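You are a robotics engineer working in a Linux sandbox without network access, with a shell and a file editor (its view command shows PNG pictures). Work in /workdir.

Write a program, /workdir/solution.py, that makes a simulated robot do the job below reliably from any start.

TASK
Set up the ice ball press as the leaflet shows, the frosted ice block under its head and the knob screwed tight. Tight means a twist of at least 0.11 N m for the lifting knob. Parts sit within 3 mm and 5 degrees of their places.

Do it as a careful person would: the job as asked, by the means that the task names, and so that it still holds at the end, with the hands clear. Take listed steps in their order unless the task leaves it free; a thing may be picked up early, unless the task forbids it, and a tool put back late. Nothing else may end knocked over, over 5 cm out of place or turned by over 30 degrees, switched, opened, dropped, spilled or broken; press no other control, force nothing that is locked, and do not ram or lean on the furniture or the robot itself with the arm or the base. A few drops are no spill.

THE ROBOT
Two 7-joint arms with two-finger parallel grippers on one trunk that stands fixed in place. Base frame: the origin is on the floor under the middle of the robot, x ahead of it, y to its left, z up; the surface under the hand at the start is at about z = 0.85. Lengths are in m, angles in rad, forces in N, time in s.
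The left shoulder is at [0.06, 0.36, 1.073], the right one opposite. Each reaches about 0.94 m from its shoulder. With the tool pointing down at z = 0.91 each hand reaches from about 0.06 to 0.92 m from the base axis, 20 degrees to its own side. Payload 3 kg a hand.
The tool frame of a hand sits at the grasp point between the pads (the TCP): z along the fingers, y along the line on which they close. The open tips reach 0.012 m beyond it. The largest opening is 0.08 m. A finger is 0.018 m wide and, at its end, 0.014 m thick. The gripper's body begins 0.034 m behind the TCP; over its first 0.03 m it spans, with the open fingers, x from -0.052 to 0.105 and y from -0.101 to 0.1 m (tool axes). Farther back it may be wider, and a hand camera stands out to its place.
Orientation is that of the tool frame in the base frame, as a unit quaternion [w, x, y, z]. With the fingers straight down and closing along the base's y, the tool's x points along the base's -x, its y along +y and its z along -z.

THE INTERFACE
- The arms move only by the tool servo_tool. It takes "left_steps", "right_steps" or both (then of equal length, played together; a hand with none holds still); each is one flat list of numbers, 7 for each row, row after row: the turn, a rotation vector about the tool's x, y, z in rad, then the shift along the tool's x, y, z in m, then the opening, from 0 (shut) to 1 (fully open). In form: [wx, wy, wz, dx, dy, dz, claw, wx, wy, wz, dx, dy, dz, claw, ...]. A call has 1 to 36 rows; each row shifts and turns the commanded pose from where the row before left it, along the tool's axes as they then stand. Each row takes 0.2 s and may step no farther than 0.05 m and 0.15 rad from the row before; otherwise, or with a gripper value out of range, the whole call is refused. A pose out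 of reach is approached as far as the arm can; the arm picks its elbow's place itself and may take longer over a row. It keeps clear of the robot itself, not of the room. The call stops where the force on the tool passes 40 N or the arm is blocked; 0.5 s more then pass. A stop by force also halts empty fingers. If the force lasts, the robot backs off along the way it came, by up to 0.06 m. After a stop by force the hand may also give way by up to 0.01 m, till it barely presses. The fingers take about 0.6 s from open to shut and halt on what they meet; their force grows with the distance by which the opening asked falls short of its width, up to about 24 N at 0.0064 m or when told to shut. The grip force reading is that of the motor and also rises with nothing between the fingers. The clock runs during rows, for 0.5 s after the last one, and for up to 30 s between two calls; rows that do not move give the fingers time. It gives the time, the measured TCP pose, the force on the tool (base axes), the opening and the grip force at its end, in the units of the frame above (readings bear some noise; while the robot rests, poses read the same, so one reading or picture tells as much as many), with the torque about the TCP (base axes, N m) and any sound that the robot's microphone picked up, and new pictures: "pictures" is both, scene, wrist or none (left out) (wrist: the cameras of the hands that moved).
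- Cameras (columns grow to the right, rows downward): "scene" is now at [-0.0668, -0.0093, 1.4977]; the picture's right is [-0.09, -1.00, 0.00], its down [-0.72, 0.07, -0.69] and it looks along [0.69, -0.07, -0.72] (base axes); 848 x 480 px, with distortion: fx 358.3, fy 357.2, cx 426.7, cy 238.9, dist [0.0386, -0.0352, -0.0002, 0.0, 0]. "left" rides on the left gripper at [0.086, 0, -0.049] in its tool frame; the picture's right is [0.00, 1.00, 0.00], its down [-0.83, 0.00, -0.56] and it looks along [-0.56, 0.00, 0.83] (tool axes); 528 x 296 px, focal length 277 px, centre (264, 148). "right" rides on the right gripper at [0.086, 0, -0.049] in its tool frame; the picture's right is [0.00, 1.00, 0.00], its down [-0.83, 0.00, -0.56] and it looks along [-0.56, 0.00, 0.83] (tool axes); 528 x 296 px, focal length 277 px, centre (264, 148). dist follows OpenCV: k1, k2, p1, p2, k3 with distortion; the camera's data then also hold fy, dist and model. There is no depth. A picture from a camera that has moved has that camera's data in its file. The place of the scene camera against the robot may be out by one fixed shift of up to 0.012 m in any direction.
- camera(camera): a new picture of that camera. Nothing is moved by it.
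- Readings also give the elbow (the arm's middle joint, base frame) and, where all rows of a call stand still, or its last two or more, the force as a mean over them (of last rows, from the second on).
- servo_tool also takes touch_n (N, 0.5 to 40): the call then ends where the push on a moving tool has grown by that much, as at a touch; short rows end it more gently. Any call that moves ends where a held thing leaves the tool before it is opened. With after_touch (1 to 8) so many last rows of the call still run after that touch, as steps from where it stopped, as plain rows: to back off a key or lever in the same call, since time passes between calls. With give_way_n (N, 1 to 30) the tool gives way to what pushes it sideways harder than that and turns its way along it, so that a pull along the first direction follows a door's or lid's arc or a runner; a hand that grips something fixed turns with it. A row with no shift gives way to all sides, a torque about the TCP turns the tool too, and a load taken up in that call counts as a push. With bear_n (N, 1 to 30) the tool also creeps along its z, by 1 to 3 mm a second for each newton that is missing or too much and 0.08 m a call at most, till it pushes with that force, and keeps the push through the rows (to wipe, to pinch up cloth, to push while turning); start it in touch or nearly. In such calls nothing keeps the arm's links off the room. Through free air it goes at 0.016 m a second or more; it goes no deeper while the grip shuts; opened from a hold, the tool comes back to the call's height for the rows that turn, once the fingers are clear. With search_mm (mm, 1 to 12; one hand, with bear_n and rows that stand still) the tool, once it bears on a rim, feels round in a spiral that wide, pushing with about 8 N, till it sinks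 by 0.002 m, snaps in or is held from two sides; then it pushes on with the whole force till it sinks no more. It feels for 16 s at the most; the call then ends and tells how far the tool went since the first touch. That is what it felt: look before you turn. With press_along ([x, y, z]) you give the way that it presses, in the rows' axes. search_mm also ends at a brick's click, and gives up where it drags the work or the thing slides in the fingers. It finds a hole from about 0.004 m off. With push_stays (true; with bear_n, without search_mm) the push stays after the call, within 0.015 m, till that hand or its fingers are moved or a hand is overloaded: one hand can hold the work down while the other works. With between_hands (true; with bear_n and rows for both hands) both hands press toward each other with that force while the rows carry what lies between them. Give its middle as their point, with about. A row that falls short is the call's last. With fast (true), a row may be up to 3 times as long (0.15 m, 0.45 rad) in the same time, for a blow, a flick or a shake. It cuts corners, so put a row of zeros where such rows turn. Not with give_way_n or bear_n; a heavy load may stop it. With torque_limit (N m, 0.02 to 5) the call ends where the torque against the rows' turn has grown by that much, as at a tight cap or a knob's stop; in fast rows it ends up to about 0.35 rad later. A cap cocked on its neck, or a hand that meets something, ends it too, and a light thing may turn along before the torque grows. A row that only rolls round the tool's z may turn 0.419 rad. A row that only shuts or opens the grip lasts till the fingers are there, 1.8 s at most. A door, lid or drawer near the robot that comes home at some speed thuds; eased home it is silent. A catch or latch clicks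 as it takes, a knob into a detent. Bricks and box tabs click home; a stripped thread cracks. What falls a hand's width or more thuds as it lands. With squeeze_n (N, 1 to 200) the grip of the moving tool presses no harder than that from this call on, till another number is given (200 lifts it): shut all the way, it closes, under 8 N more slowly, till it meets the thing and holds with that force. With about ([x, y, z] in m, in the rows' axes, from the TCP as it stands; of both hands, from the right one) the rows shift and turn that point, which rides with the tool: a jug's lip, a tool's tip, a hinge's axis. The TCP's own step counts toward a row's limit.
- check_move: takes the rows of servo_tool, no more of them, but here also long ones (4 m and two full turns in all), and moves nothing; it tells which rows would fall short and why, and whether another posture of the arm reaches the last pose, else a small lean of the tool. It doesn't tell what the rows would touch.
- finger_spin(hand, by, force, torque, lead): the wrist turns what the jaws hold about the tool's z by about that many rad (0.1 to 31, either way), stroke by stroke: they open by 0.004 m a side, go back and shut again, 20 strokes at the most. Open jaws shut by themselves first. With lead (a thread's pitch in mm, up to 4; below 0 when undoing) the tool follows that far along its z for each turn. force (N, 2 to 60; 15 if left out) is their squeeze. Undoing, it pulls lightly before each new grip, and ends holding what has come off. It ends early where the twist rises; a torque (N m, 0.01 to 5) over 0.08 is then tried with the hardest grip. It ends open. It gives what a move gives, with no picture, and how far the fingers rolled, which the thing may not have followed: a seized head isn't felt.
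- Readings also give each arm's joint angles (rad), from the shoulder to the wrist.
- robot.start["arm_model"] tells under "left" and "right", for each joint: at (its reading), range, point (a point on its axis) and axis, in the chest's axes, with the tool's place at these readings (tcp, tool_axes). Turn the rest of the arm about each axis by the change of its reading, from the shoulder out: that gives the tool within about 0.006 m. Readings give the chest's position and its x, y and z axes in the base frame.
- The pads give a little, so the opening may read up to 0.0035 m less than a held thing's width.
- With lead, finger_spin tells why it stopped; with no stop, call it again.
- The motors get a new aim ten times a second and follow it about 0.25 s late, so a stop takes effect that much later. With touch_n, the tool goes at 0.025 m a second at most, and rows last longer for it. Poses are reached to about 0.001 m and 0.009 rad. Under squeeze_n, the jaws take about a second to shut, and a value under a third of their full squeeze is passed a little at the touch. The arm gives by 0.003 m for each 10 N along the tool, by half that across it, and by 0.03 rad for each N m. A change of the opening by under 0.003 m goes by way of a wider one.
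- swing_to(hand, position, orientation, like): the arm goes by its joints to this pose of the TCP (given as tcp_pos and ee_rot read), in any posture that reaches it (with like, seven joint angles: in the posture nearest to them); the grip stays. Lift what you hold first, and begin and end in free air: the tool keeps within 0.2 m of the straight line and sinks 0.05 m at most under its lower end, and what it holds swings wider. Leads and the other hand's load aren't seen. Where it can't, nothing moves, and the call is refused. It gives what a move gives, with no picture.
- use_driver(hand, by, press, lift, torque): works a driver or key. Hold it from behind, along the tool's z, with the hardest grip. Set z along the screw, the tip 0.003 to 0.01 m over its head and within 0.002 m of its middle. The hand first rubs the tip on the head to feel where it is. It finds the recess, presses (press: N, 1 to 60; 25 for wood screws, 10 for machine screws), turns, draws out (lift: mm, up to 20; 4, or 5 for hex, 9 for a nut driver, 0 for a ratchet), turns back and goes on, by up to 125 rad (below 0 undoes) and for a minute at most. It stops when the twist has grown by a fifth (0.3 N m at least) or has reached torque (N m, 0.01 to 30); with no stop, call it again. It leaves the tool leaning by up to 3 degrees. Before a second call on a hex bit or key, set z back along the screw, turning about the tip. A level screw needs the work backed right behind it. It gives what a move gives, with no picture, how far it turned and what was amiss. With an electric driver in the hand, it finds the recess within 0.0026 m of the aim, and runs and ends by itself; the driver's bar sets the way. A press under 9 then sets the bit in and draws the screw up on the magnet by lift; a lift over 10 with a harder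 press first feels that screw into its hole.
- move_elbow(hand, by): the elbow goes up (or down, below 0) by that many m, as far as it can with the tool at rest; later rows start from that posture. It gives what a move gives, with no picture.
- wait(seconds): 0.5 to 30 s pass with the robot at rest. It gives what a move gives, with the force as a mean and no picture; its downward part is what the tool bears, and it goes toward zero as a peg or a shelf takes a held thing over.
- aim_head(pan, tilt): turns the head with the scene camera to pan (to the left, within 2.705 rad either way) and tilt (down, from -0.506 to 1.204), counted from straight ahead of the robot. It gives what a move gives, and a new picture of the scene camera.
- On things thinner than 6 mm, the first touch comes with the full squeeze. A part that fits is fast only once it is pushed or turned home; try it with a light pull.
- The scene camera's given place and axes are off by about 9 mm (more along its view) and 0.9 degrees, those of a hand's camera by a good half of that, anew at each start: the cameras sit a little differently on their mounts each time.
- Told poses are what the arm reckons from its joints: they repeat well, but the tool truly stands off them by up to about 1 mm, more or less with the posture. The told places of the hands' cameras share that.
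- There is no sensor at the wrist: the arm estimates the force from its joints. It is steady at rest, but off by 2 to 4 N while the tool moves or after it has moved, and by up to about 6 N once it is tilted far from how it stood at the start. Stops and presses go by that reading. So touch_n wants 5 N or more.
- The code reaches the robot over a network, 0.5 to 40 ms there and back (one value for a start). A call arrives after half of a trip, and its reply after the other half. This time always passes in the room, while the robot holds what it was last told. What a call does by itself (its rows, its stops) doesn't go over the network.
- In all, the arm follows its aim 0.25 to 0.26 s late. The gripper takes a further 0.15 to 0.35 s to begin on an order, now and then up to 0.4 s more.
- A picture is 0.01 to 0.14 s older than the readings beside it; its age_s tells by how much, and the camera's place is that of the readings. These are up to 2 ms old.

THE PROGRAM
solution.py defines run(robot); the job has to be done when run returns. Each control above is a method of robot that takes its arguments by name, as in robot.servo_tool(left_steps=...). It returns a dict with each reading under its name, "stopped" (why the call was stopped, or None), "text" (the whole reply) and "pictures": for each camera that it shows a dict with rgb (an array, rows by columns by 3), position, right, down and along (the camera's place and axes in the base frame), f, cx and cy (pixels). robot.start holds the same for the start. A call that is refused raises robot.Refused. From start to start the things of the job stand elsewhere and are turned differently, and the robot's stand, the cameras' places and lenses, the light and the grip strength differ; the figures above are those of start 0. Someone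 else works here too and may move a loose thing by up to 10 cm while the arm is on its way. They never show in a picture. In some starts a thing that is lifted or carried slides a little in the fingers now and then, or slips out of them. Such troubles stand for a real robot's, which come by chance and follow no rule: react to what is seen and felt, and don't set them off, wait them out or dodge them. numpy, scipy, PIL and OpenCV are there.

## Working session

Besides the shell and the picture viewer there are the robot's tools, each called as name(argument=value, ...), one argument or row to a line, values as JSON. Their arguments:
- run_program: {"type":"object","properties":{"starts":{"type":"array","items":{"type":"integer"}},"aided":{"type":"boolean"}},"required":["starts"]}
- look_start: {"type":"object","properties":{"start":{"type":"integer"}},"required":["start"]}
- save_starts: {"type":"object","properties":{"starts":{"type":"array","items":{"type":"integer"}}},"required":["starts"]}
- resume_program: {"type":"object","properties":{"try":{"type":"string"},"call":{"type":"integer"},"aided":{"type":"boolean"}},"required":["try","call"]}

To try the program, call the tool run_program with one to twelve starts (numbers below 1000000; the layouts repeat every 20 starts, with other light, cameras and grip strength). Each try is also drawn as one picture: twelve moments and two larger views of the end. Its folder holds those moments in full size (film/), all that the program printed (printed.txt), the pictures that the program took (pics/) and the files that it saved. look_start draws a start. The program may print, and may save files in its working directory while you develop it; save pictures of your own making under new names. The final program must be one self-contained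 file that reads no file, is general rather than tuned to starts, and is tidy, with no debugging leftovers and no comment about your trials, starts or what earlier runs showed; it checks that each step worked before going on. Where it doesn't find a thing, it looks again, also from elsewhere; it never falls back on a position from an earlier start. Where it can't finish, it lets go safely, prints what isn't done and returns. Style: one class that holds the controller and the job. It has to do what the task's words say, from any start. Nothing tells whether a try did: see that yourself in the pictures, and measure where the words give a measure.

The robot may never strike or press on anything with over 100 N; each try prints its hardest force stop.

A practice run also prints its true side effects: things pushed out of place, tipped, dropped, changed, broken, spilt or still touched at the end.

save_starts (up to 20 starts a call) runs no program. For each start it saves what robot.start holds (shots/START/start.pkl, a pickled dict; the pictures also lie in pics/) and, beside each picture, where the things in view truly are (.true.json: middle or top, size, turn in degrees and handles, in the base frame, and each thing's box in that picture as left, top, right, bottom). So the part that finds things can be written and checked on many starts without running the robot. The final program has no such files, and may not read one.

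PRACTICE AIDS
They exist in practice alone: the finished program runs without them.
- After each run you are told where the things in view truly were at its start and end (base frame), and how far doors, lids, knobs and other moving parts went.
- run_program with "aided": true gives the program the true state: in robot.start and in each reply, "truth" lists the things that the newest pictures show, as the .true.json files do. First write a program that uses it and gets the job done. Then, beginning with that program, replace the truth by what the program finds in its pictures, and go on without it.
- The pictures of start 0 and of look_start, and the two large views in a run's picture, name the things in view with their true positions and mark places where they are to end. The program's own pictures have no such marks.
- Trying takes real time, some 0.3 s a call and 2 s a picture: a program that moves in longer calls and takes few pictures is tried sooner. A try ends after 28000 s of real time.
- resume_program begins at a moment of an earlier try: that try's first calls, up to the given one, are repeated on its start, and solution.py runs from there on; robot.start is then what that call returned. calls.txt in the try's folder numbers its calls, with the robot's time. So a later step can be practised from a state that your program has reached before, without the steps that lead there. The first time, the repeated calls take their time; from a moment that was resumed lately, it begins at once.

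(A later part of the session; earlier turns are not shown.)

```bash
cd /workdir && cat p1_geom.py p2_parts.py p3_see.py
```

```text
"""Sets up the ice ball press: guide rods, ice block, head, and the knob screwed tight.

Every part is found by laying its known shape over the edges in the pictures. The hand
cameras are first calibrated on the press base; each part is then measured on the table,
measured again in the fingers, lowered by touch, and checked in its place.
"""
from types import SimpleNamespace as Record

import cv2
import numpy as np
from scipy.spatial import ConvexHull
from scipy.spatial.transform import Rotation

# ---------------------------------------------------------------- poses (4 x 4 matrices)

UP = np.array([0.0, 0.0, 1.0])
DOWN = np.diag([-1.0, 1.0, -1.0])


def pose(position=(0, 0, 0), axes=np.eye(3)):
    T = np.eye(4)
    T[:3, :3], T[:3, 3] = axes, position
    return T


def turn(vector):
    return cv2.Rodrigues(np.array(vector, float))[0]


def turn_between(a, b):
    """The rotation vector, in the axes of pose a, that turns a into b."""
    return Rotation.from_matrix(a[:3, :3].T @ b[:3, :3]).as_rotvec()


def upright(x, y, z, yaw=0.0):
    return pose((x, y, z), turn((0, 0, yaw)))


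def hand_pose(position, yaw, pitch=0.0):
    """Fingers down; at yaw 0 the hand's camera is on the robot's side."""
    return pose(position, turn((0, 0, yaw)) @ DOWN @ turn((0, pitch, 0)))


def nudged(T, step):
    """T after a shift step[:3] and a turn step[3:] in its own axes."""
    return T @ pose(step[:3], turn(step[3:6]))


def shifted(T, shift):
    return pose(shift) @ T


def raised(T, height):
    return shifted(T, height * UP)


def placed(T, points):
    return np.asarray(points) @ T[:3, :3].T + T[:3, 3]


def inverse(T):
    return pose(-T[:3, :3].T @ T[:3, 3], T[:3, :3].T)


def yaw_of(T):
    return np.arctan2(T[1, 0], T[0, 0])


def levelled(T, z):
    return upright(T[0, 3], T[1, 3], z, yaw_of(T))


def heading(T):
    """The yaw of a hand pose."""
    return np.arctan2(-T[0, 1], T[1, 1])


def pitch_of(T):
    """How far a hand pose raises the camera's side."""
    return np.arctan2(T[2, 0], -T[2, 2])


def tilt_of(T):
    return np.arccos(np.clip(T[2, 2], -1, 1))


def wrapped(angle, period=2 * np.pi):
    return (angle + period / 2) % period - period / 2


def apart(a, b):
    """The level distance between two poses."""
    return np.linalg.norm(a[:2, 3] - b[:2, 3])


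# ---------------------------------------------------------------- shapes

def ring(radius, z, x=0.0, corners=32):
    a = (np.arange(corners) + 0.5) * 2 * np.pi / corners
    return np.c_[x + radius * np.cos(a), radius * np.sin(a), np.full(corners, z)]


def plate(length, width, radius, z):
    """The outline of a rectangle with rounded corners."""
    points = []
    for k, (sx, sy) in enumerate(((1, 1), (-1, 1), (-1, -1), (1, -1))):
        for a in (k + np.linspace(0, 1, 5)) * np.pi / 2:
            points.append((sx * (length / 2 - radius) + radius * np.cos(a),
                           sy * (width / 2 - radius) + radius * np.sin(a), z))
    return np.array(points)


def solid(*layers):
    """The convex body around some point sets."""
    points = np.vstack(layers)
    planes = ConvexHull(points).equations
    _, first = np.unique(planes.round(5), axis=0, return_index=True)
    return Record(points=points, planes=planes[first])


def box(xs, ys, zs):
    return solid([(x, y, z) for x in xs for y in ys for z in zs])


def shape(solids, outlines=(), lines=()):
    """Bodies, the silhouettes (body number, look) and the flat closed lines (points, look).

    The look tells how the inside of an edge differs from its outside.
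    """
    return Record(solids=solids, outlines=outlines, lines=lines)


DARK, WARM, COOL, ANY = range(4)
FAINT = 0.015            # the weakest step in brightness that counts as an edge
GOOD = 0.62              # the share of a thing's edges that a picture has to bear out

# The parts, each with its origin in the middle of its foot (m).
BLOCK_TOP, SEAT, HOLE_FOOT, HOLE_SPAN = 0.056, 0.053, 0.032, 0.036
ROD_LENGTH, ROD_RADIUS = 0.11, 0.005
HOLDER_TOP, HOLDER_FOOT, HOLDER_SPAN = 0.03, 0.008, 0.03
ICE_HEIGHT, ICE_RADIUS = 0.044, 0.024
HEAD_HEIGHT, HEAD_WIDTH, HEAD_RECESS, STUD_TOP = 0.042, 0.058, 0.003, 0.053
KNOB_HEIGHT, KNOB_WIDTH, THREAD_PITCH = 0.03, 0.0345, 1.25


def prism(length, width, radius, low, high, bevel=0.0005):
    inner = (length - 2 * bevel, width - 2 * bevel, radius - bevel)
    return solid(plate(*inner, low), plate(length, width, radius, low + bevel),
                 plate(length, width, radius, high - bevel), plate(*inner, high))


def cylinder(radius, low, high, bevel, corners=32):
    inner = radius - bevel
    return solid(*(ring(r, z, 0, corners) for r, z in (
        (inner, low), (radius, low + bevel), (radius, high - bevel), (inner, high))))


# The leaflet leans back from the middle of its lower edge; its view from above is a landmark.
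SHEET = pose((0, 0, 0.0057), turn((np.pi / 2 - 0.545, 0, 0)))
PANEL = SHEET @ pose((0.1268, 0.0626, 0))

SHAPES = {
    "leaflet": shape(
        [solid(placed(SHEET, box((-0.212, 0.212), (-0.004, 0.305), (-0.006, -0.0006)).points))], [],
        [(placed(PANEL, plate(0.134, 0.1034, 0.005, 0)), DARK),
         (placed(PANEL, plate(0.0872, 0.0514, 0.004, 0)), WARM),
         (placed(PANEL, ring(0.0156, 0)), DARK)]),
    "base": shape(
        [prism(0.1492, 0.1153, 0.0055, 0, 0.0115), prism(0.098, 0.065, 0.005, 0.005, BLOCK_TOP)],
        [(0, DARK)],
        [(plate(0.098, 0.065, 0.005, BLOCK_TOP), ANY), (ring(0.0253, BLOCK_TOP), ANY),
         (ring(0.0053, BLOCK_TOP, HOLE_SPAN), DARK), (ring(0.0053, BLOCK_TOP, -HOLE_SPAN), DARK)]),
    "holder": shape([prism(0.1096, 0.0434, 0.002, 0, HOLDER_TOP)], [(0, WARM)]),
    "rod": shape([solid(*(ring(r, z, 0, 24) for r, z in (
        (0.0038, 0), (ROD_RADIUS, 0.0025), (ROD_RADIUS, ROD_LENGTH - 0.0025), (0.0038, ROD_LENGTH))))],
        [(0, ANY)]),
    "ice": shape([cylinder(ICE_RADIUS, 0, ICE_HEIGHT, 0.0015)], [(0, COOL)],
                 [(ring(ICE_RADIUS, ICE_HEIGHT - 0.0015), ANY)]),
    "head": shape(
        [prism(0.098, HEAD_WIDTH, 0.005, 0, HEAD_HEIGHT, 0.0008),
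         cylinder(0.004, HEAD_HEIGHT, STUD_TOP, 0.0008, 16)],
        [(0, WARM)],
        [(ring(0.0057, HEAD_HEIGHT, x), DARK) for x in (HOLE_SPAN, -HOLE_SPAN)]),
    "knob": shape([cylinder(0.0175, 0.015, KNOB_HEIGHT, 0.001, 12),
                   cylinder(0.0105, 0, 0.016, 0.0004)], [(0, DARK), (1, DARK)]),
}
SYMMETRY = {"leaflet": 2 * np.pi, "base": np.pi, "holder": np.pi, "head": np.pi,
            "knob": np.pi / 6, "ice": 0.0, "rod": 0.0}

MIDDLES = {"rod": ROD_LENGTH / 2 * UP, "ice": ICE_HEIGHT / 2 * UP, "head": HEAD_HEIGHT / 2 * UP,
           "knob": 0.02 * UP}

# The lean from which a part that is let go surely falls back onto its foot (rad).
RIGHTS_ITSELF = {"rod": 0.0, "ice": 0.3, "head": 0.2, "knob": 0.14}

# How far above its foot each part is gripped, how wide it is there, how far the jaws open
# and how hard they press while it is carried (N): light parts are not pinched needlessly.
FIRM = 200
GRIPS = {"rod": Record(height=0.094, width=0.0097, opening=0.04, squeeze=6),
         "ice": Record(height=0.0455, width=0.0475, opening=0.074, squeeze=10),
         "head": Record(height=0.034, width=HEAD_WIDTH, opening=0.08, squeeze=FIRM),
         "knob": Record(height=0.0255, width=KNOB_WIDTH, opening=0.06, squeeze=6)}

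# ---------------------------------------------------------------- the hand, in the tool's axes

FULL_OPENING, TIP = 0.08, 0.012
CAMERA_AXES = np.array([[0, -0.8269, -0.5624], [1, 0, 0], [0, -0.5624, 0.8269]])
CAMERA = pose((0.086, 0, -0.049), CAMERA_AXES / np.linalg.norm(CAMERA_AXES, axis=0))
HAND_BOXES = [((-0.024, 0.024), (-0.101, 0.101), (-0.05, -0.034)),
              ((-0.032, 0.032), (-0.104, 0.104), (-0.13, -0.05)),
              ((-0.052, -0.03), (-0.011, 0.011), (-0.08, -0.045)),
              ((0.066, 0.105), (-0.02, 0.02), (-0.12, -0.037)),
              ((-0.06, 0.06), (-0.06, 0.06), (-0.3, -0.1))]


def finger_boxes(opening):
    boxes = []
    for near, far, zs in ((0.0, 0.015, (-0.008, TIP)), (0.003, 0.027, (-0.034, -0.008))):
        for side in (1, -1):
            ys = sorted(side * (opening / 2 + y) for y in (near, far))
            boxes.append(((-0.0105, 0.0105), ys, zs))
    return boxes


HAND_CORNERS = np.vstack([box(*sides).points for sides in HAND_BOXES])
FINGER_CORNERS = box((-0.009, 0.009), (-0.02, 0.02), (0, TIP)).points


def surface_points(form, spacing):
    """A cloud of points over the bodies of a shape."""
    cloud = []
    for body in form.solids:
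        for a, b, c in body.points[ConvexHull(body.points).simplices]:
            n = int(max(map(np.linalg.norm, (a - b, b - c, c - a))) / spacing) + 1
            i, j = np.tril_indices(n + 1)
            cloud.append(a + np.outer(i / n, b - a) + np.outer(j / n, c - b))
    cloud = np.vstack(cloud)
    return cloud[np.unique((cloud / spacing).round(), axis=0, return_index=True)[1]]


CLOUDS = {name: surface_points(form, 0.01 if name == "leaflet" else 0.004)
          for name, form in SHAPES.items()}


def gap(boxes, T, cloud):
    """The distance from boxes at pose T to a cloud of points, below zero if they overlap."""
    boxes = np.array(boxes)
    local = placed(inverse(T), cloud)[:, None]
    outside = np.maximum(boxes[..., 0] - local, local - boxes[..., 1])
    return (np.linalg.norm(np.maximum(outside, 0), axis=2) + np.minimum(outside.max(2), 0)).min()

# ---------------------------------------------------------------- pictures

def make_view(picture):
    """A picture without distortion, with its camera's pose as told and as corrected."""
    rgb = np.asarray(picture["rgb"], np.float32)
    focal = np.array([picture["f"], picture.get("fy", picture["f"])], float)
    centre = np.array([picture["cx"], picture["cy"]], float) - 0.5
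    if picture.get("dist") is not None:
        K = np.array([[focal[0], 0, centre[0]], [0, focal[1], centre[1]], [0, 0, 1]])
        rgb = cv2.undistort(rgb, K, np.array(picture["dist"], float))
    u, _, v = np.linalg.svd(np.array([picture[k] for k in ("right", "down", "along")], float).T)
    told = pose(picture["position"], u @ v)
    gray = rgb.mean(2)
    ratio = np.log((rgb[..., 0] + 1) / (rgb[..., 2] + 1))
    plain = (gray > np.percentile(gray, 40)) & (ratio < np.percentile(ratio, 10) + 0.35)
    white = np.median(rgb[plain if plain.any() else gray >= 0], axis=0) + 1
    rgb = rgb / white
    return Record(rgb=rgb, gray=rgb.mean(2), warm=rgb[..., 0] - rgb[..., 2], focal=focal,
                  centre=centre, size=np.array(gray.shape[::-1]), told=told, camera=told,
                  covers=[], tool=None, rough=False)


def project(view, points, camera=None):
    local = placed(inverse(view.camera if camera is None else camera), points)
    return local[..., :2] / np.maximum(local[..., 2:], 0.005) * view.focal + view.centre


def on_level(view, pixel, z):
    """Where the ray through a pixel meets the level plane at height z."""
    ray = view.camera[:3, :3] @ np.r_[(np.asarray(pixel) - view.centre) / view.focal, 1]
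    return view.camera[:3, 3] + ray * (z - view.camera[2, 3]) / min(ray[2], -1e-3)


def sample(image, pixels):
    flat = np.asarray(pixels, np.float32).reshape(-1, 2)
    rows = np.resize(flat, (len(flat) // 1024 + 1, 1024, 2))
    values = cv2.remap(image, rows, None, cv2.INTER_LINEAR, borderMode=cv2.BORDER_REPLICATE)
    return values.ravel()[:len(flat)].reshape(pixels.shape[:-1])


def behind(body, T, eye, points, margin):
    """Which points a body at pose T, grown by the margin, hides from the eye."""
    eye, points = placed(inverse(T), eye), placed(inverse(T), points)
    height = body.planes[:, :3] @ eye + body.planes[:, 3] - margin
    slope = (points - eye) @ body.planes[:, :3].T
    share = -height / np.where(np.abs(slope) < 1e-12, 1e-12, slope)
    enter = np.where(slope < 0, share, 0).max(1)
    leave = np.where(slope >= 0, share, 1).min(1)
    return enter < np.minimum(leave, 1)


def along_loop(view, T, loop, spacing):
    """Evenly spaced points of a closed line, with their outward normals in the picture."""
    loop = np.vstack([loop, loop[:1]])
    pixels = project(view, placed(T, loop))
    sides = np.diff(pixels, axis=0)
    lengths = np.linalg.norm(sides, axis=1) + 1e-9
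    ends = np.r_[0, np.cumsum(lengths)]
    count = int(np.clip(ends[-1] / spacing, 12, 400))
    at = (np.arange(count) + 0.5) * ends[-1] / count
    k = np.searchsorted(ends, at) - 1
    points = loop[k] + (loop[k + 1] - loop[k]) * ((at - ends[k]) / lengths[k])[:, None]
    sense = np.sign(np.sum(pixels[:-1, 0] * pixels[1:, 1] - pixels[1:, 0] * pixels[:-1, 1]))
    return points, sense * sides[k, ::-1] * (1, -1) / lengths[k, None]


def visible_edges(view, form, T, spacing=3.0):
    """The edge points of a shape at pose T that the camera should see."""
    eye = view.camera[:3, 3]
    loops = [(points, look, None) for points, look in form.lines]
    for k, look in form.outlines:
        corners = form.solids[k].points
        pixels = project(view, placed(T, corners)).astype(np.float32)
        loops.append((corners[cv2.convexHull(pixels, returnPoints=False)[:, 0]], look, k))
    found = []
    for number, (loop, look, own) in enumerate(loops):
        points, normals = along_loop(view, T, loop, spacing)
        world = placed(T, points)
        pixels = project(view, world)
        keep = np.all((pixels > 3) & (pixels < view.size - 4), axis=1)
        for k, body in enumerate(form.solids):
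            if k != own:
                keep &= ~behind(body, T, eye, world, -0.0004)
            if k != own and own is not None and (k, look) in form.outlines:
                keep &= ~behind(body, T, eye, 2 * world - eye, 0.0)
        for body, at in view.covers:
            keep &= ~behind(body, at, eye, world, 0.0015)
        found.append((points[keep], normals[keep], np.full(keep.sum(), look),
                      np.full(keep.sum(), number)))
    points, normals, looks, numbers = (np.concatenate(column) for column in zip(*found))
    return Record(points=points, normals=normals, looks=looks, loops=numbers)


def contrast(looks, gray, warm):
    """How strongly steps in brightness and warmth (inside less outside) bear out the looks."""
    looks = looks.reshape(looks.shape + (1,) * (gray.ndim - 1))
    return np.select([looks == DARK, looks == WARM, looks == COOL],
                     [-gray, warm, 0.5 * np.abs(gray) - 2 * warm], np.hypot(gray, warm))


def find_edges(view, edges, T, reach):
    """Looks across each edge point, up to reach pixels, for the edge in the picture."""
    pixels = project(view, placed(T, edges.points))
    offsets = np.arange(-reach - 1.5, reach + 1.6, 0.5)
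    sideways = edges.normals[:, ::-1] * (1, -1)
    grid = (pixels[:, None, None] + offsets[:, None, None] * edges.normals[:, None, None]
            + np.array([-1.0, 0.0, 1.0])[:, None] * sideways[:, None, None])
    gray, warm = (sample(image, grid).mean(2) for image in (view.gray, view.warm))
    strength = contrast(edges.looks, gray[:, :-4] - gray[:, 4:], warm[:, :-4] - warm[:, 4:])
    offsets, middle = offsets[3:-3], strength[:, 1:-1]
    peaks = (middle >= strength[:, :-2]) & (middle > strength[:, 2:])
    merit = np.where(peaks, middle, 0) * np.exp(-0.5 * (offsets / reach) ** 2)
    rows, best = np.arange(len(pixels)), merit.argmax(1)
    a, b, c = (strength[rows, best + k] for k in range(3))
    offset = offsets[best] + 0.25 * np.clip((c - a) / np.maximum(2 * b - a - c, 1e-6), -1, 1)
    weight = np.clip((merit[rows, best] - FAINT) / (3 * FAINT), 0, 1)
    return pixels + offset[:, None] * edges.normals, weight


def solve(misses, weights, start, spread, scale):
    """Robust least squares: pixel misses(x) against a prior of the given spread about zero."""
    x, free = start.copy(), np.flatnonzero(spread)
    for _ in range(4):
        miss = misses(x)
        slopes = np.array([(misses(x + 1e-5 * np.eye(len(x))[k]) - miss) / 1e-5 for k in free])
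        weighted = slopes * weights / (1 + (miss / scale) ** 2) ** 2
        prior = 1 / spread[free] ** 2
        x[free] -= np.linalg.solve(weighted @ slopes.T + np.diag(prior),
                                   weighted @ miss + prior * x[free])
    return x


def misfit(view, edges, found, T, camera=None):
    return ((project(view, placed(T, edges.points), camera) - found) * edges.normals).sum(1)


def agreement(view, form, T):
    """The share of a shape's visible edge points that the picture shows, and their number."""
    edges = visible_edges(view, form, T)
    if len(edges.points) < 10:
        return 0.0, 0
    found, weight = find_edges(view, edges, T, 2.5)
    return np.mean((np.abs(misfit(view, edges, found, T)) < 1.2) & (weight > 0.2)), len(found)


def fit(views, form, guess, spread, reaches=(6, 4, 2.5, 2.5), pivot=np.eye(4)):
    """The pose that suits the pictures, within the spread about a pivot fixed in the shape."""
    def moved(x):
        return nudged(guess @ pivot, x) @ inverse(pivot)

    x = np.zeros(6)
    for reach in reaches:
        seen = [(view, visible_edges(view, form, moved(x))) for view in views]
        seen = [(view, edges, *find_edges(view, edges, moved(x), reach))
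                for view, edges in seen if len(edges.points) >= 10]
        if not seen:
            break
        x = solve(lambda x: np.concatenate([misfit(*s[:3], moved(x)) for s in seen]),
                  np.concatenate([s[3] for s in seen]), x, np.array(spread), 0.5 * reach)
    return moved(x)


def best_match(views, form, poses, shifts, blur):
    """The pose and shift, out of all their pairs, with the most contrast on the shape's edges."""
    scores = np.zeros((len(poses), len(shifts)))
    for view in views:
        gray, warm = (cv2.GaussianBlur(image, (0, 0), blur) for image in (view.gray, view.warm))
        for row, T in zip(scores, poses):
            edges = visible_edges(view, form, T, 5.0)
            if len(edges.points) >= 10:
                pixels = project(view, placed(T, edges.points)[:, None] + shifts)
                across = 1.5 * blur * edges.normals[:, None]
                steps = (sample(image, pixels - across) - sample(image, pixels + across)
                         for image in (gray, warm))
                row += np.tanh(contrast(edges.looks, *steps) / (8 * FAINT)).mean(0)
    row, column = np.unravel_index(scores.argmax(), scores.shape)
    return shifted(poses[row], shifts[column])


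def slide_match(view, form, guess, radius, yaws=(0.0,)):
    """The best level shift (up to radius) and turn of a shape."""
    distance = np.linalg.norm(guess[:3, 3] - view.camera[:3, 3])
    step = max(1.5 * distance / view.focal[0], radius / 18)
    line = np.arange(-int(radius / step), int(radius / step) + 1) * step
    shifts = np.array([(x, y, 0) for x in line for y in line if np.hypot(x, y) <= radius])
    poses = [pose(guess[:3, 3], turn((0, 0, yaw)) @ guess[:3, :3]) for yaw in yaws]
    return best_match([view], form, poses, shifts, 0.6 * step * view.focal[0] / distance)
```

```bash
cd /workdir && cat p4_find.py p4b_fallen.py
```

```text
# ---------------------------------------------------------------- finding things

SNUG = (0.001, 0.001, 0.001, 0.01, 0.01, 0)      # the spread of a part in its seat


def colour_mask(view, name):
    """The pixels that have the colour of a thing."""
    gray, warm = (cv2.GaussianBlur(image, (0, 0), 0.8) for image in (view.gray, view.warm))
    ratio = warm / (gray + 0.01)
    if name in ("head", "leaflet"):
        return ratio > 0.78
    if name == "holder":
        return (ratio > 0.3) & (ratio < 0.78) & (gray > 0.2)
    if name == "ice":
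        return (ratio < -0.055) & (gray > 0.6)
    return (gray < 0.5) & (ratio < 0.3)


def coloured_part(name):
    """The points that bound the part of a thing that has its colour."""
    form = SHAPES[name]
    return form.lines[1][0] if name == "leaflet" else form.solids[0].points


def outline_of(view, points):
    pixels = np.clip(project(view, points), -4000, 4000)
    return cv2.convexHull(pixels.round().astype(np.int32))


def colour_share(view, name, T):
    """How much of the picture inside a thing's outline has the thing's colour."""
    inside = np.zeros(view.gray.shape, np.uint8)
    cv2.fillConvexPoly(inside, outline_of(view, placed(T, coloured_part(name))), 1)
    for body, at in view.covers:
        cv2.fillConvexPoly(inside, outline_of(view, placed(at, body.points)), 0)
    return colour_mask(view, name)[inside > 0].mean() if inside.any() else 1.0


def credit(view, name, T):
    """From 0 to 1, how well the picture shows the thing at pose T."""
    share, count = agreement(view, SHAPES[name], T)
    if count < 12 or (name != "rod" and colour_share(view, name, T) < 0.25):
        return 0.0
    return share


def resting_spread(view, name):
    """How freely a fit may shift and turn a thing that stands on the table."""
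    if view.rough:
        return (0.01, 0.01, 0.01, 0.01, 0.01, 0.2)
    if name == "head":
        return (0.01, 0.01, 0.002, 0.03, 0.03, 0.2)
    return (0.01, 0.01, 0, 0, 0, 0 if name == "ice" else 0.2)


def refine(view, name, guess, radius, swing):
    """The pose of a standing thing within radius and swing of the guess, and its credit."""
    form, period = SHAPES[name], SYMMETRY[name]
    swing = min(swing, period / 2)
    yaws = np.linspace(-swing, swing, 2 * int(np.ceil(swing / 0.13)) + 1)
    reaches = (14, 10, 6, 4, 2.5, 2.5) if view.rough else (6, 4, 2.5, 2.5)
    fits = [fit([view], form, start, resting_spread(view, name), reaches)
            for start in (slide_match(view, form, guess, radius, yaws), guess)]
    return max(((T, credit(view, name, T)) for T in fits), key=lambda pair: pair[1])


def search(view, name, table, allowed):
    """The best match for a standing thing among the allowed patches of its colour, or None."""
    mask = cv2.morphologyEx(colour_mask(view, name).astype(np.uint8), cv2.MORPH_OPEN, np.ones((2, 2)))
    _, _, stats, centres = cv2.connectedComponentsWithStats(mask)
    part = coloured_part(name)
    middle = (part.min(0) + part.max(0)) / 2
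    best = (GOOD, None)
    for area, centre in zip(stats[1:, cv2.CC_STAT_AREA], centres[1:]):
        if area < 20:
            continue
        T = pose(on_level(view, centre, table + middle[2]), turn((0, 0, -np.pi / 2))) @ pose(-middle)
        pixels = project(view, placed(T, part)).astype(np.float32)
        if not allowed(T) or not 0.2 < area / (cv2.contourArea(cv2.convexHull(pixels)) + 1) < 3:
            continue
        T, score = refine(view, name, T, 0.03, 0.3 if name == "leaflet" else np.pi)
        if score > best[0] and allowed(T):
            best = (score, T)
    return best[1]


def within_reach(T):
    return 0.2 < T[0, 3] < 1.1 and abs(T[1, 3]) < 0.6


def before_leaflet(view, leaflet, T):
    """Whether a pose lies on the work surface, rather than among the leaflet's drawings."""
    x, y, _ = placed(inverse(leaflet), T[:3, 3])
    drawn = behind(SHAPES["leaflet"].solids[0], leaflet, view.camera[:3, 3],
                   T[None, :3, 3] + 0.015 * UP, 0.0)[0]
    return abs(x) < 0.29 and -0.37 < y < 0.2 and not drawn


def fit_mount(sightings, table, height_spread):
    """The camera's error on its mount and the base's pose that explain all views of the base."""
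    form, guess = SHAPES["base"], levelled(sightings[0][1], table)
    spread = np.array([0.005] * 3 + [0.01] * 3 + [0.02, 0.02, height_spread, 0, 0, 0.1])
    x = np.zeros(12)
    for first in (True, False, False):
        seen = []
        for view, T in sightings:
            if not first:
                view.camera, T = nudged(view.told, x[:6]), nudged(guess, x[6:])
            edges = visible_edges(view, form, T)
            seen.append((view, edges, *find_edges(view, edges, T, 2.5)))

        def misses(x):
            return np.concatenate([
                misfit(view, edges, found, nudged(guess, x[6:]), nudged(view.told, x[:6]))
                for view, edges, found, _ in seen])

        x = solve(misses, np.concatenate([s[3] for s in seen]), x, spread, 10 if first else 1)
    if min(credit(view, "base", nudged(guess, x[6:])) for view, _ in sightings) < 0.7:
        raise RuntimeError("the views of the base do not agree")
    return nudged(np.eye(4), x[:6]), nudged(guess, x[6:])


def foot_credit(view, name, T):
    """How well the picture bears out the edges round the foot of a held part."""
    edges = visible_edges(view, SHAPES[name], T, 1.5)
    found, weight = find_edges(view, edges, T, 2.5)
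    good = (np.abs(misfit(view, edges, found, T)) < 1.2) & (weight > 0.2)
    low = edges.points[:, 2] < 0.002
    return good[low].mean() if low.sum() > 4 else 0.0


def in_fingers(view, name, grip, height_known):
    """The pose of a held part that has slid along the fingers or swung between them."""
    form = SHAPES[name]
    swings = np.arange(-0.2, 0.21, 0.01 if name == "rod" else 0.04)
    slides = [0.0] if height_known else np.arange(-0.006, 0.0141, 0.0007)
    sideways = [0.0] if name == "rod" else np.arange(-0.006, 0.0061, 0.0007)
    if name == "rod" and not height_known:
        swings = [0.0]
    poses = [nudged(view.tool, (0, 0, 0, 0, swing, 0)) @ inverse(grip) for swing in swings]
    shifts = np.array([(x, 0, z) for x in sideways for z in slides]) @ view.tool[:3, :3].T
    T = best_match([view], form, poses, shifts, 1.0)
    spread = (0 if name == "rod" else 0.001, 0.0003, 0 if height_known else 0.001, 0.002, 0.01, 0)
    return fit([view], form, T, spread, (3, 2.5), inverse(T) @ view.tool)


# ---------------------------------------------------------------- finding parts that have fallen

def grain_of(view, distance):
    """Which way the lines of a picture run (as doubled angles), and where it glints or is as blue
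    as steel, which a shadow is not. The edges of known things are left out."""
    down, right = np.gradient(cv2.GaussianBlur(view.gray, (0, 0), 0.7))
    unknown = np.ones(view.gray.shape, np.float32)
    for body, T in view.covers:
        points, heights = placed(T, body.points), body.points[:, 2]
        if T is view.tool or body is SHAPES["leaflet"].solids[0]:
            cv2.fillConvexPoly(unknown, outline_of(view, points), 0)
        for part in (points, points[heights > heights.mean()], points[heights < heights.mean()]):
            cv2.polylines(unknown, [outline_of(view, part)], True, 0, 7)
    blur = 0.7 * ROD_RADIUS * view.focal[0] / distance
    slope = right + 1j * down
    slope *= unknown * np.abs(slope) / (np.abs(slope) ** 2 + (2 * FAINT) ** 2)

    def spread(field):
        return cv2.GaussianBlur(field.real, (0, 0), blur) + 1j * cv2.GaussianBlur(field.imag, (0, 0), blur)

    def doubled(field):
        return field ** 2 / (np.abs(field) + 1e-9)

    # A lone edge, whose slopes all point one way, cancels out.
    grain = spread(doubled(slope)) - doubled(spread(slope))
    tint = cv2.GaussianBlur(np.clip(128 - 800 * view.warm / (view.gray + 0.05), 0, 255), (0, 0), 1.2)
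    bluer = np.clip((tint - cv2.medianBlur(tint.astype(np.uint8), 2 * int(5 * blur) + 1)) / 25, 0, 1)
    glint = cv2.morphologyEx(view.gray, cv2.MORPH_TOPHAT, np.ones((int(blur) + 3,) * 2))
    steel = unknown * (bluer + np.clip(5 * glint - 0.15, 0, 1))
    steel = cv2.GaussianBlur(steel, (0, 0), blur) - cv2.GaussianBlur(steel, (0, 0), 3 * blur)
    return [field.astype(np.float32) for field in (grain.real, grain.imag, steel)]


def streak_scores(view, grain, middles, axis):
    """How much a picture looks like a rod along the axis through each of the middles."""
    stations = np.r_[-0.075, -0.065, np.linspace(-0.05, 0.05, 11), 0.065, 0.075]
    pixels = project(view, middles[:, None] + stations[:, None] * axis)
    angle = 2 * np.arctan2(*(pixels[:, -1] - pixels[:, 0]).T[::-1])[:, None]
    lined = -sample(grain[0], pixels) * np.cos(angle) - sample(grain[1], pixels) * np.sin(angle)
    lined = 0.5 * lined + sample(grain[2], pixels)
    lined *= np.all((pixels > 0) & (pixels < view.size - 1), axis=2)
    beyond = np.maximum(lined[:, :2].mean(1), lined[:, -2:].mean(1))
    return lined[:, 2:-2].mean(1) - np.maximum(beyond, 0)


def rod_matches(views, middles, directions):
    """For each middle, the best score of a rod there and its axis, out of some (yaw, slope)."""
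    grains = [grain_of(view, np.linalg.norm(middles.mean(0) - view.camera[:3, 3])) for view in views]
    axes = np.array([turn((0, 0, yaw)) @ turn((0, -slope, 0))[:, 0] for yaw, slope in directions])
    scores = np.array([np.mean([streak_scores(view, grain, middles, axis)
                                for view, grain in zip(views, grains)], axis=0) for axis in axes])
    return scores.max(0), axes[scores.argmax(0)]


def along_axis(middle, axis, name):
    """A pose of a round part with this middle and axis; its y is level."""
    across = np.cross(UP, axis) if abs(axis[2]) < 0.999 else np.array([0.0, 1.0, 0.0])
    across /= np.linalg.norm(across)
    return pose(middle, np.c_[np.cross(across, axis), across, axis]) @ pose(-MIDDLES[name])


def lattice(*lines):
    return np.stack(np.meshgrid(*lines), axis=-1).reshape(-1, len(lines))


def suspects(view, name, leaflet):
    """Rough poses, the likeliest first, where an overview may show a lost part."""
    if name == "rod":
        middles = placed(leaflet, lattice(np.arange(-0.28, 0.28, 0.003), np.arange(-0.37, 0.03, 0.003), [0.01]))
        scores, axes = rod_matches([view], middles, lattice(np.arange(0, np.pi, 0.06), [0.0]))
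        tall = middles + (ROD_LENGTH / 2 - 0.01) * UP
        standing = rod_matches([view], tall, [(0, np.pi / 2)])
        scores, axes, middles = np.r_[scores, standing[0]], np.r_[axes, standing[1]], np.r_[middles, tall]
        found = []
        while len(found) < 2 and scores.max() > 0.2:
            best = scores.argmax()
            found.append(along_axis(middles[best], axes[best], name))
            scores[np.linalg.norm(middles - middles[best], axis=1) < 0.05] = 0
        return found
    found = []
    for pixel, area in patches(view, name):
        T = pose(on_level(view, pixel, leaflet[2, 3] + 0.022) - MIDDLES[name])
        share = area / (cv2.contourArea(outline_of(view, placed(T, coloured_part(name)))) + 1)
        if 0.25 < share < 2.5 and before_leaflet(view, leaflet, T):
            found.append((abs(np.log(share)), T))
    return [T for _, T in sorted(found, key=lambda pair: pair[0])[:3]]


def patches(view, name):
    """The middles and areas of the patches with a part's colour, but for known things like it."""
    mask = colour_mask(view, name).astype(np.uint8)
    for body, T in view.covers:
        if T is view.tool or body is SHAPES["leaflet"].solids[0] or (
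                name == "knob" and body is SHAPES["base"].solids[0]):
            cv2.fillConvexPoly(mask, outline_of(view, placed(T, body.points)), 0)
    mask = cv2.morphologyEx(mask, cv2.MORPH_OPEN, np.ones((5, 5)))
    _, _, stats, centres = cv2.connectedComponentsWithStats(mask)
    return list(zip(centres[1:], stats[1:, cv2.CC_STAT_AREA]))


def resolve_rod(views, guess, table):
    """The pose of a lying or leaning rod from views on both sides of it, or None."""
    if tilt_of(guess) < 0.1:
        T = levelled(guess, table)
        line = np.arange(-0.01, 0.0101, 0.001)
        T = best_match(views, SHAPES["rod"], [T], lattice(line, line, [0.0]), 1.0)
        T = fit(views, SHAPES["rod"], T, (0.003, 0.003, 0, 0, 0, 0), (3, 2.5))
        return T if min(credit(view, "rod", T) for view in views) > GOOD else None
    middle, axis = placed(guess, MIDDLES["rod"]), guess[:3, 2]
    for step, count, swing in ((0.003, 8, 0.07), (0.001, 4, 0.02)):
        yaw, slope = np.arctan2(axis[1], axis[0]), np.arcsin(axis[2])
        line = step * np.arange(-count, count + 1)
        middles = middle + lattice(line, line, line)
        middles = middles[middles[:, 2] > table + ROD_RADIUS - 0.002]
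        scores, axes = rod_matches(views, middles, lattice(
            yaw + swing * np.arange(-3, 4), slope + swing * np.arange(-count, count + 1)))
        middle, axis = middles[scores.argmax()], axes[scores.argmax()]
    if middle[2] < table + ROD_RADIUS + 0.0035 and abs(axis[2]) < 0.055:
        middle[2], axis = table + ROD_RADIUS, axis * (1, 1, 0) / np.hypot(*axis[:2])
    return along_axis(middle, axis, "rod") if scores.max() > 0.33 else None


def resolve_part(views, name, guess):
    """The pose of a part that may have come to rest on any side, from two views, or None."""
    rays = []
    for view in views:
        expected = project(view, placed(guess, MIDDLES[name]))
        near = [(area / (40 + np.linalg.norm(pixel - expected)) ** 2, *pixel)
                for pixel, area in patches(view, name)]
        if not near:
            return None
        ray = on_level(view, max(near)[1:], 0.0) - view.camera[:3, 3]
        rays.append((np.eye(3) - np.outer(ray, ray) / (ray @ ray), view.camera[:3, 3]))
    middle = np.linalg.solve(sum(P for P, _ in rays), sum(P @ eye for P, eye in rays))
    quarter = np.pi / 2
    sides = {"ice": [(0, 0, 0), (quarter, 0, 0)],
             "knob": [(0, 0, 0), (quarter, 0, 0), (np.pi, 0, 0)],
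             "head": [(0, 0, 0), (quarter, 0, 0), (0, quarter, 0), (np.pi, 0, 0)]}[name]
    form, pivot = SHAPES[name], pose(MIDDLES[name])
    line = np.arange(-0.009, 0.0091, 0.0015)
    best = (0.0, None)
    for side in sides:
        starts = [pose(middle, turn((0, 0, yaw)) @ turn(side)) @ inverse(pivot)
                  for yaw in np.arange(0, 2 * np.pi, np.pi / 12)]
        for first in range(0, 24, 4):
            T = best_match(views, form, starts[first:first + 4], lattice(line, line, line[2:-2:2]), 2.0)
            T = fit(views, form, T, (0.01,) * 3 + (0.15,) * 3, (10, 6, 4, 2.5, 2.5), pivot)
            score = np.mean([credit(view, name, T) for view in views]) + 0.03 * (tilt_of(T) < 0.1)
            if score > best[0]:
                best = (score, T)
    return best[1] if best[0] > GOOD else None
```

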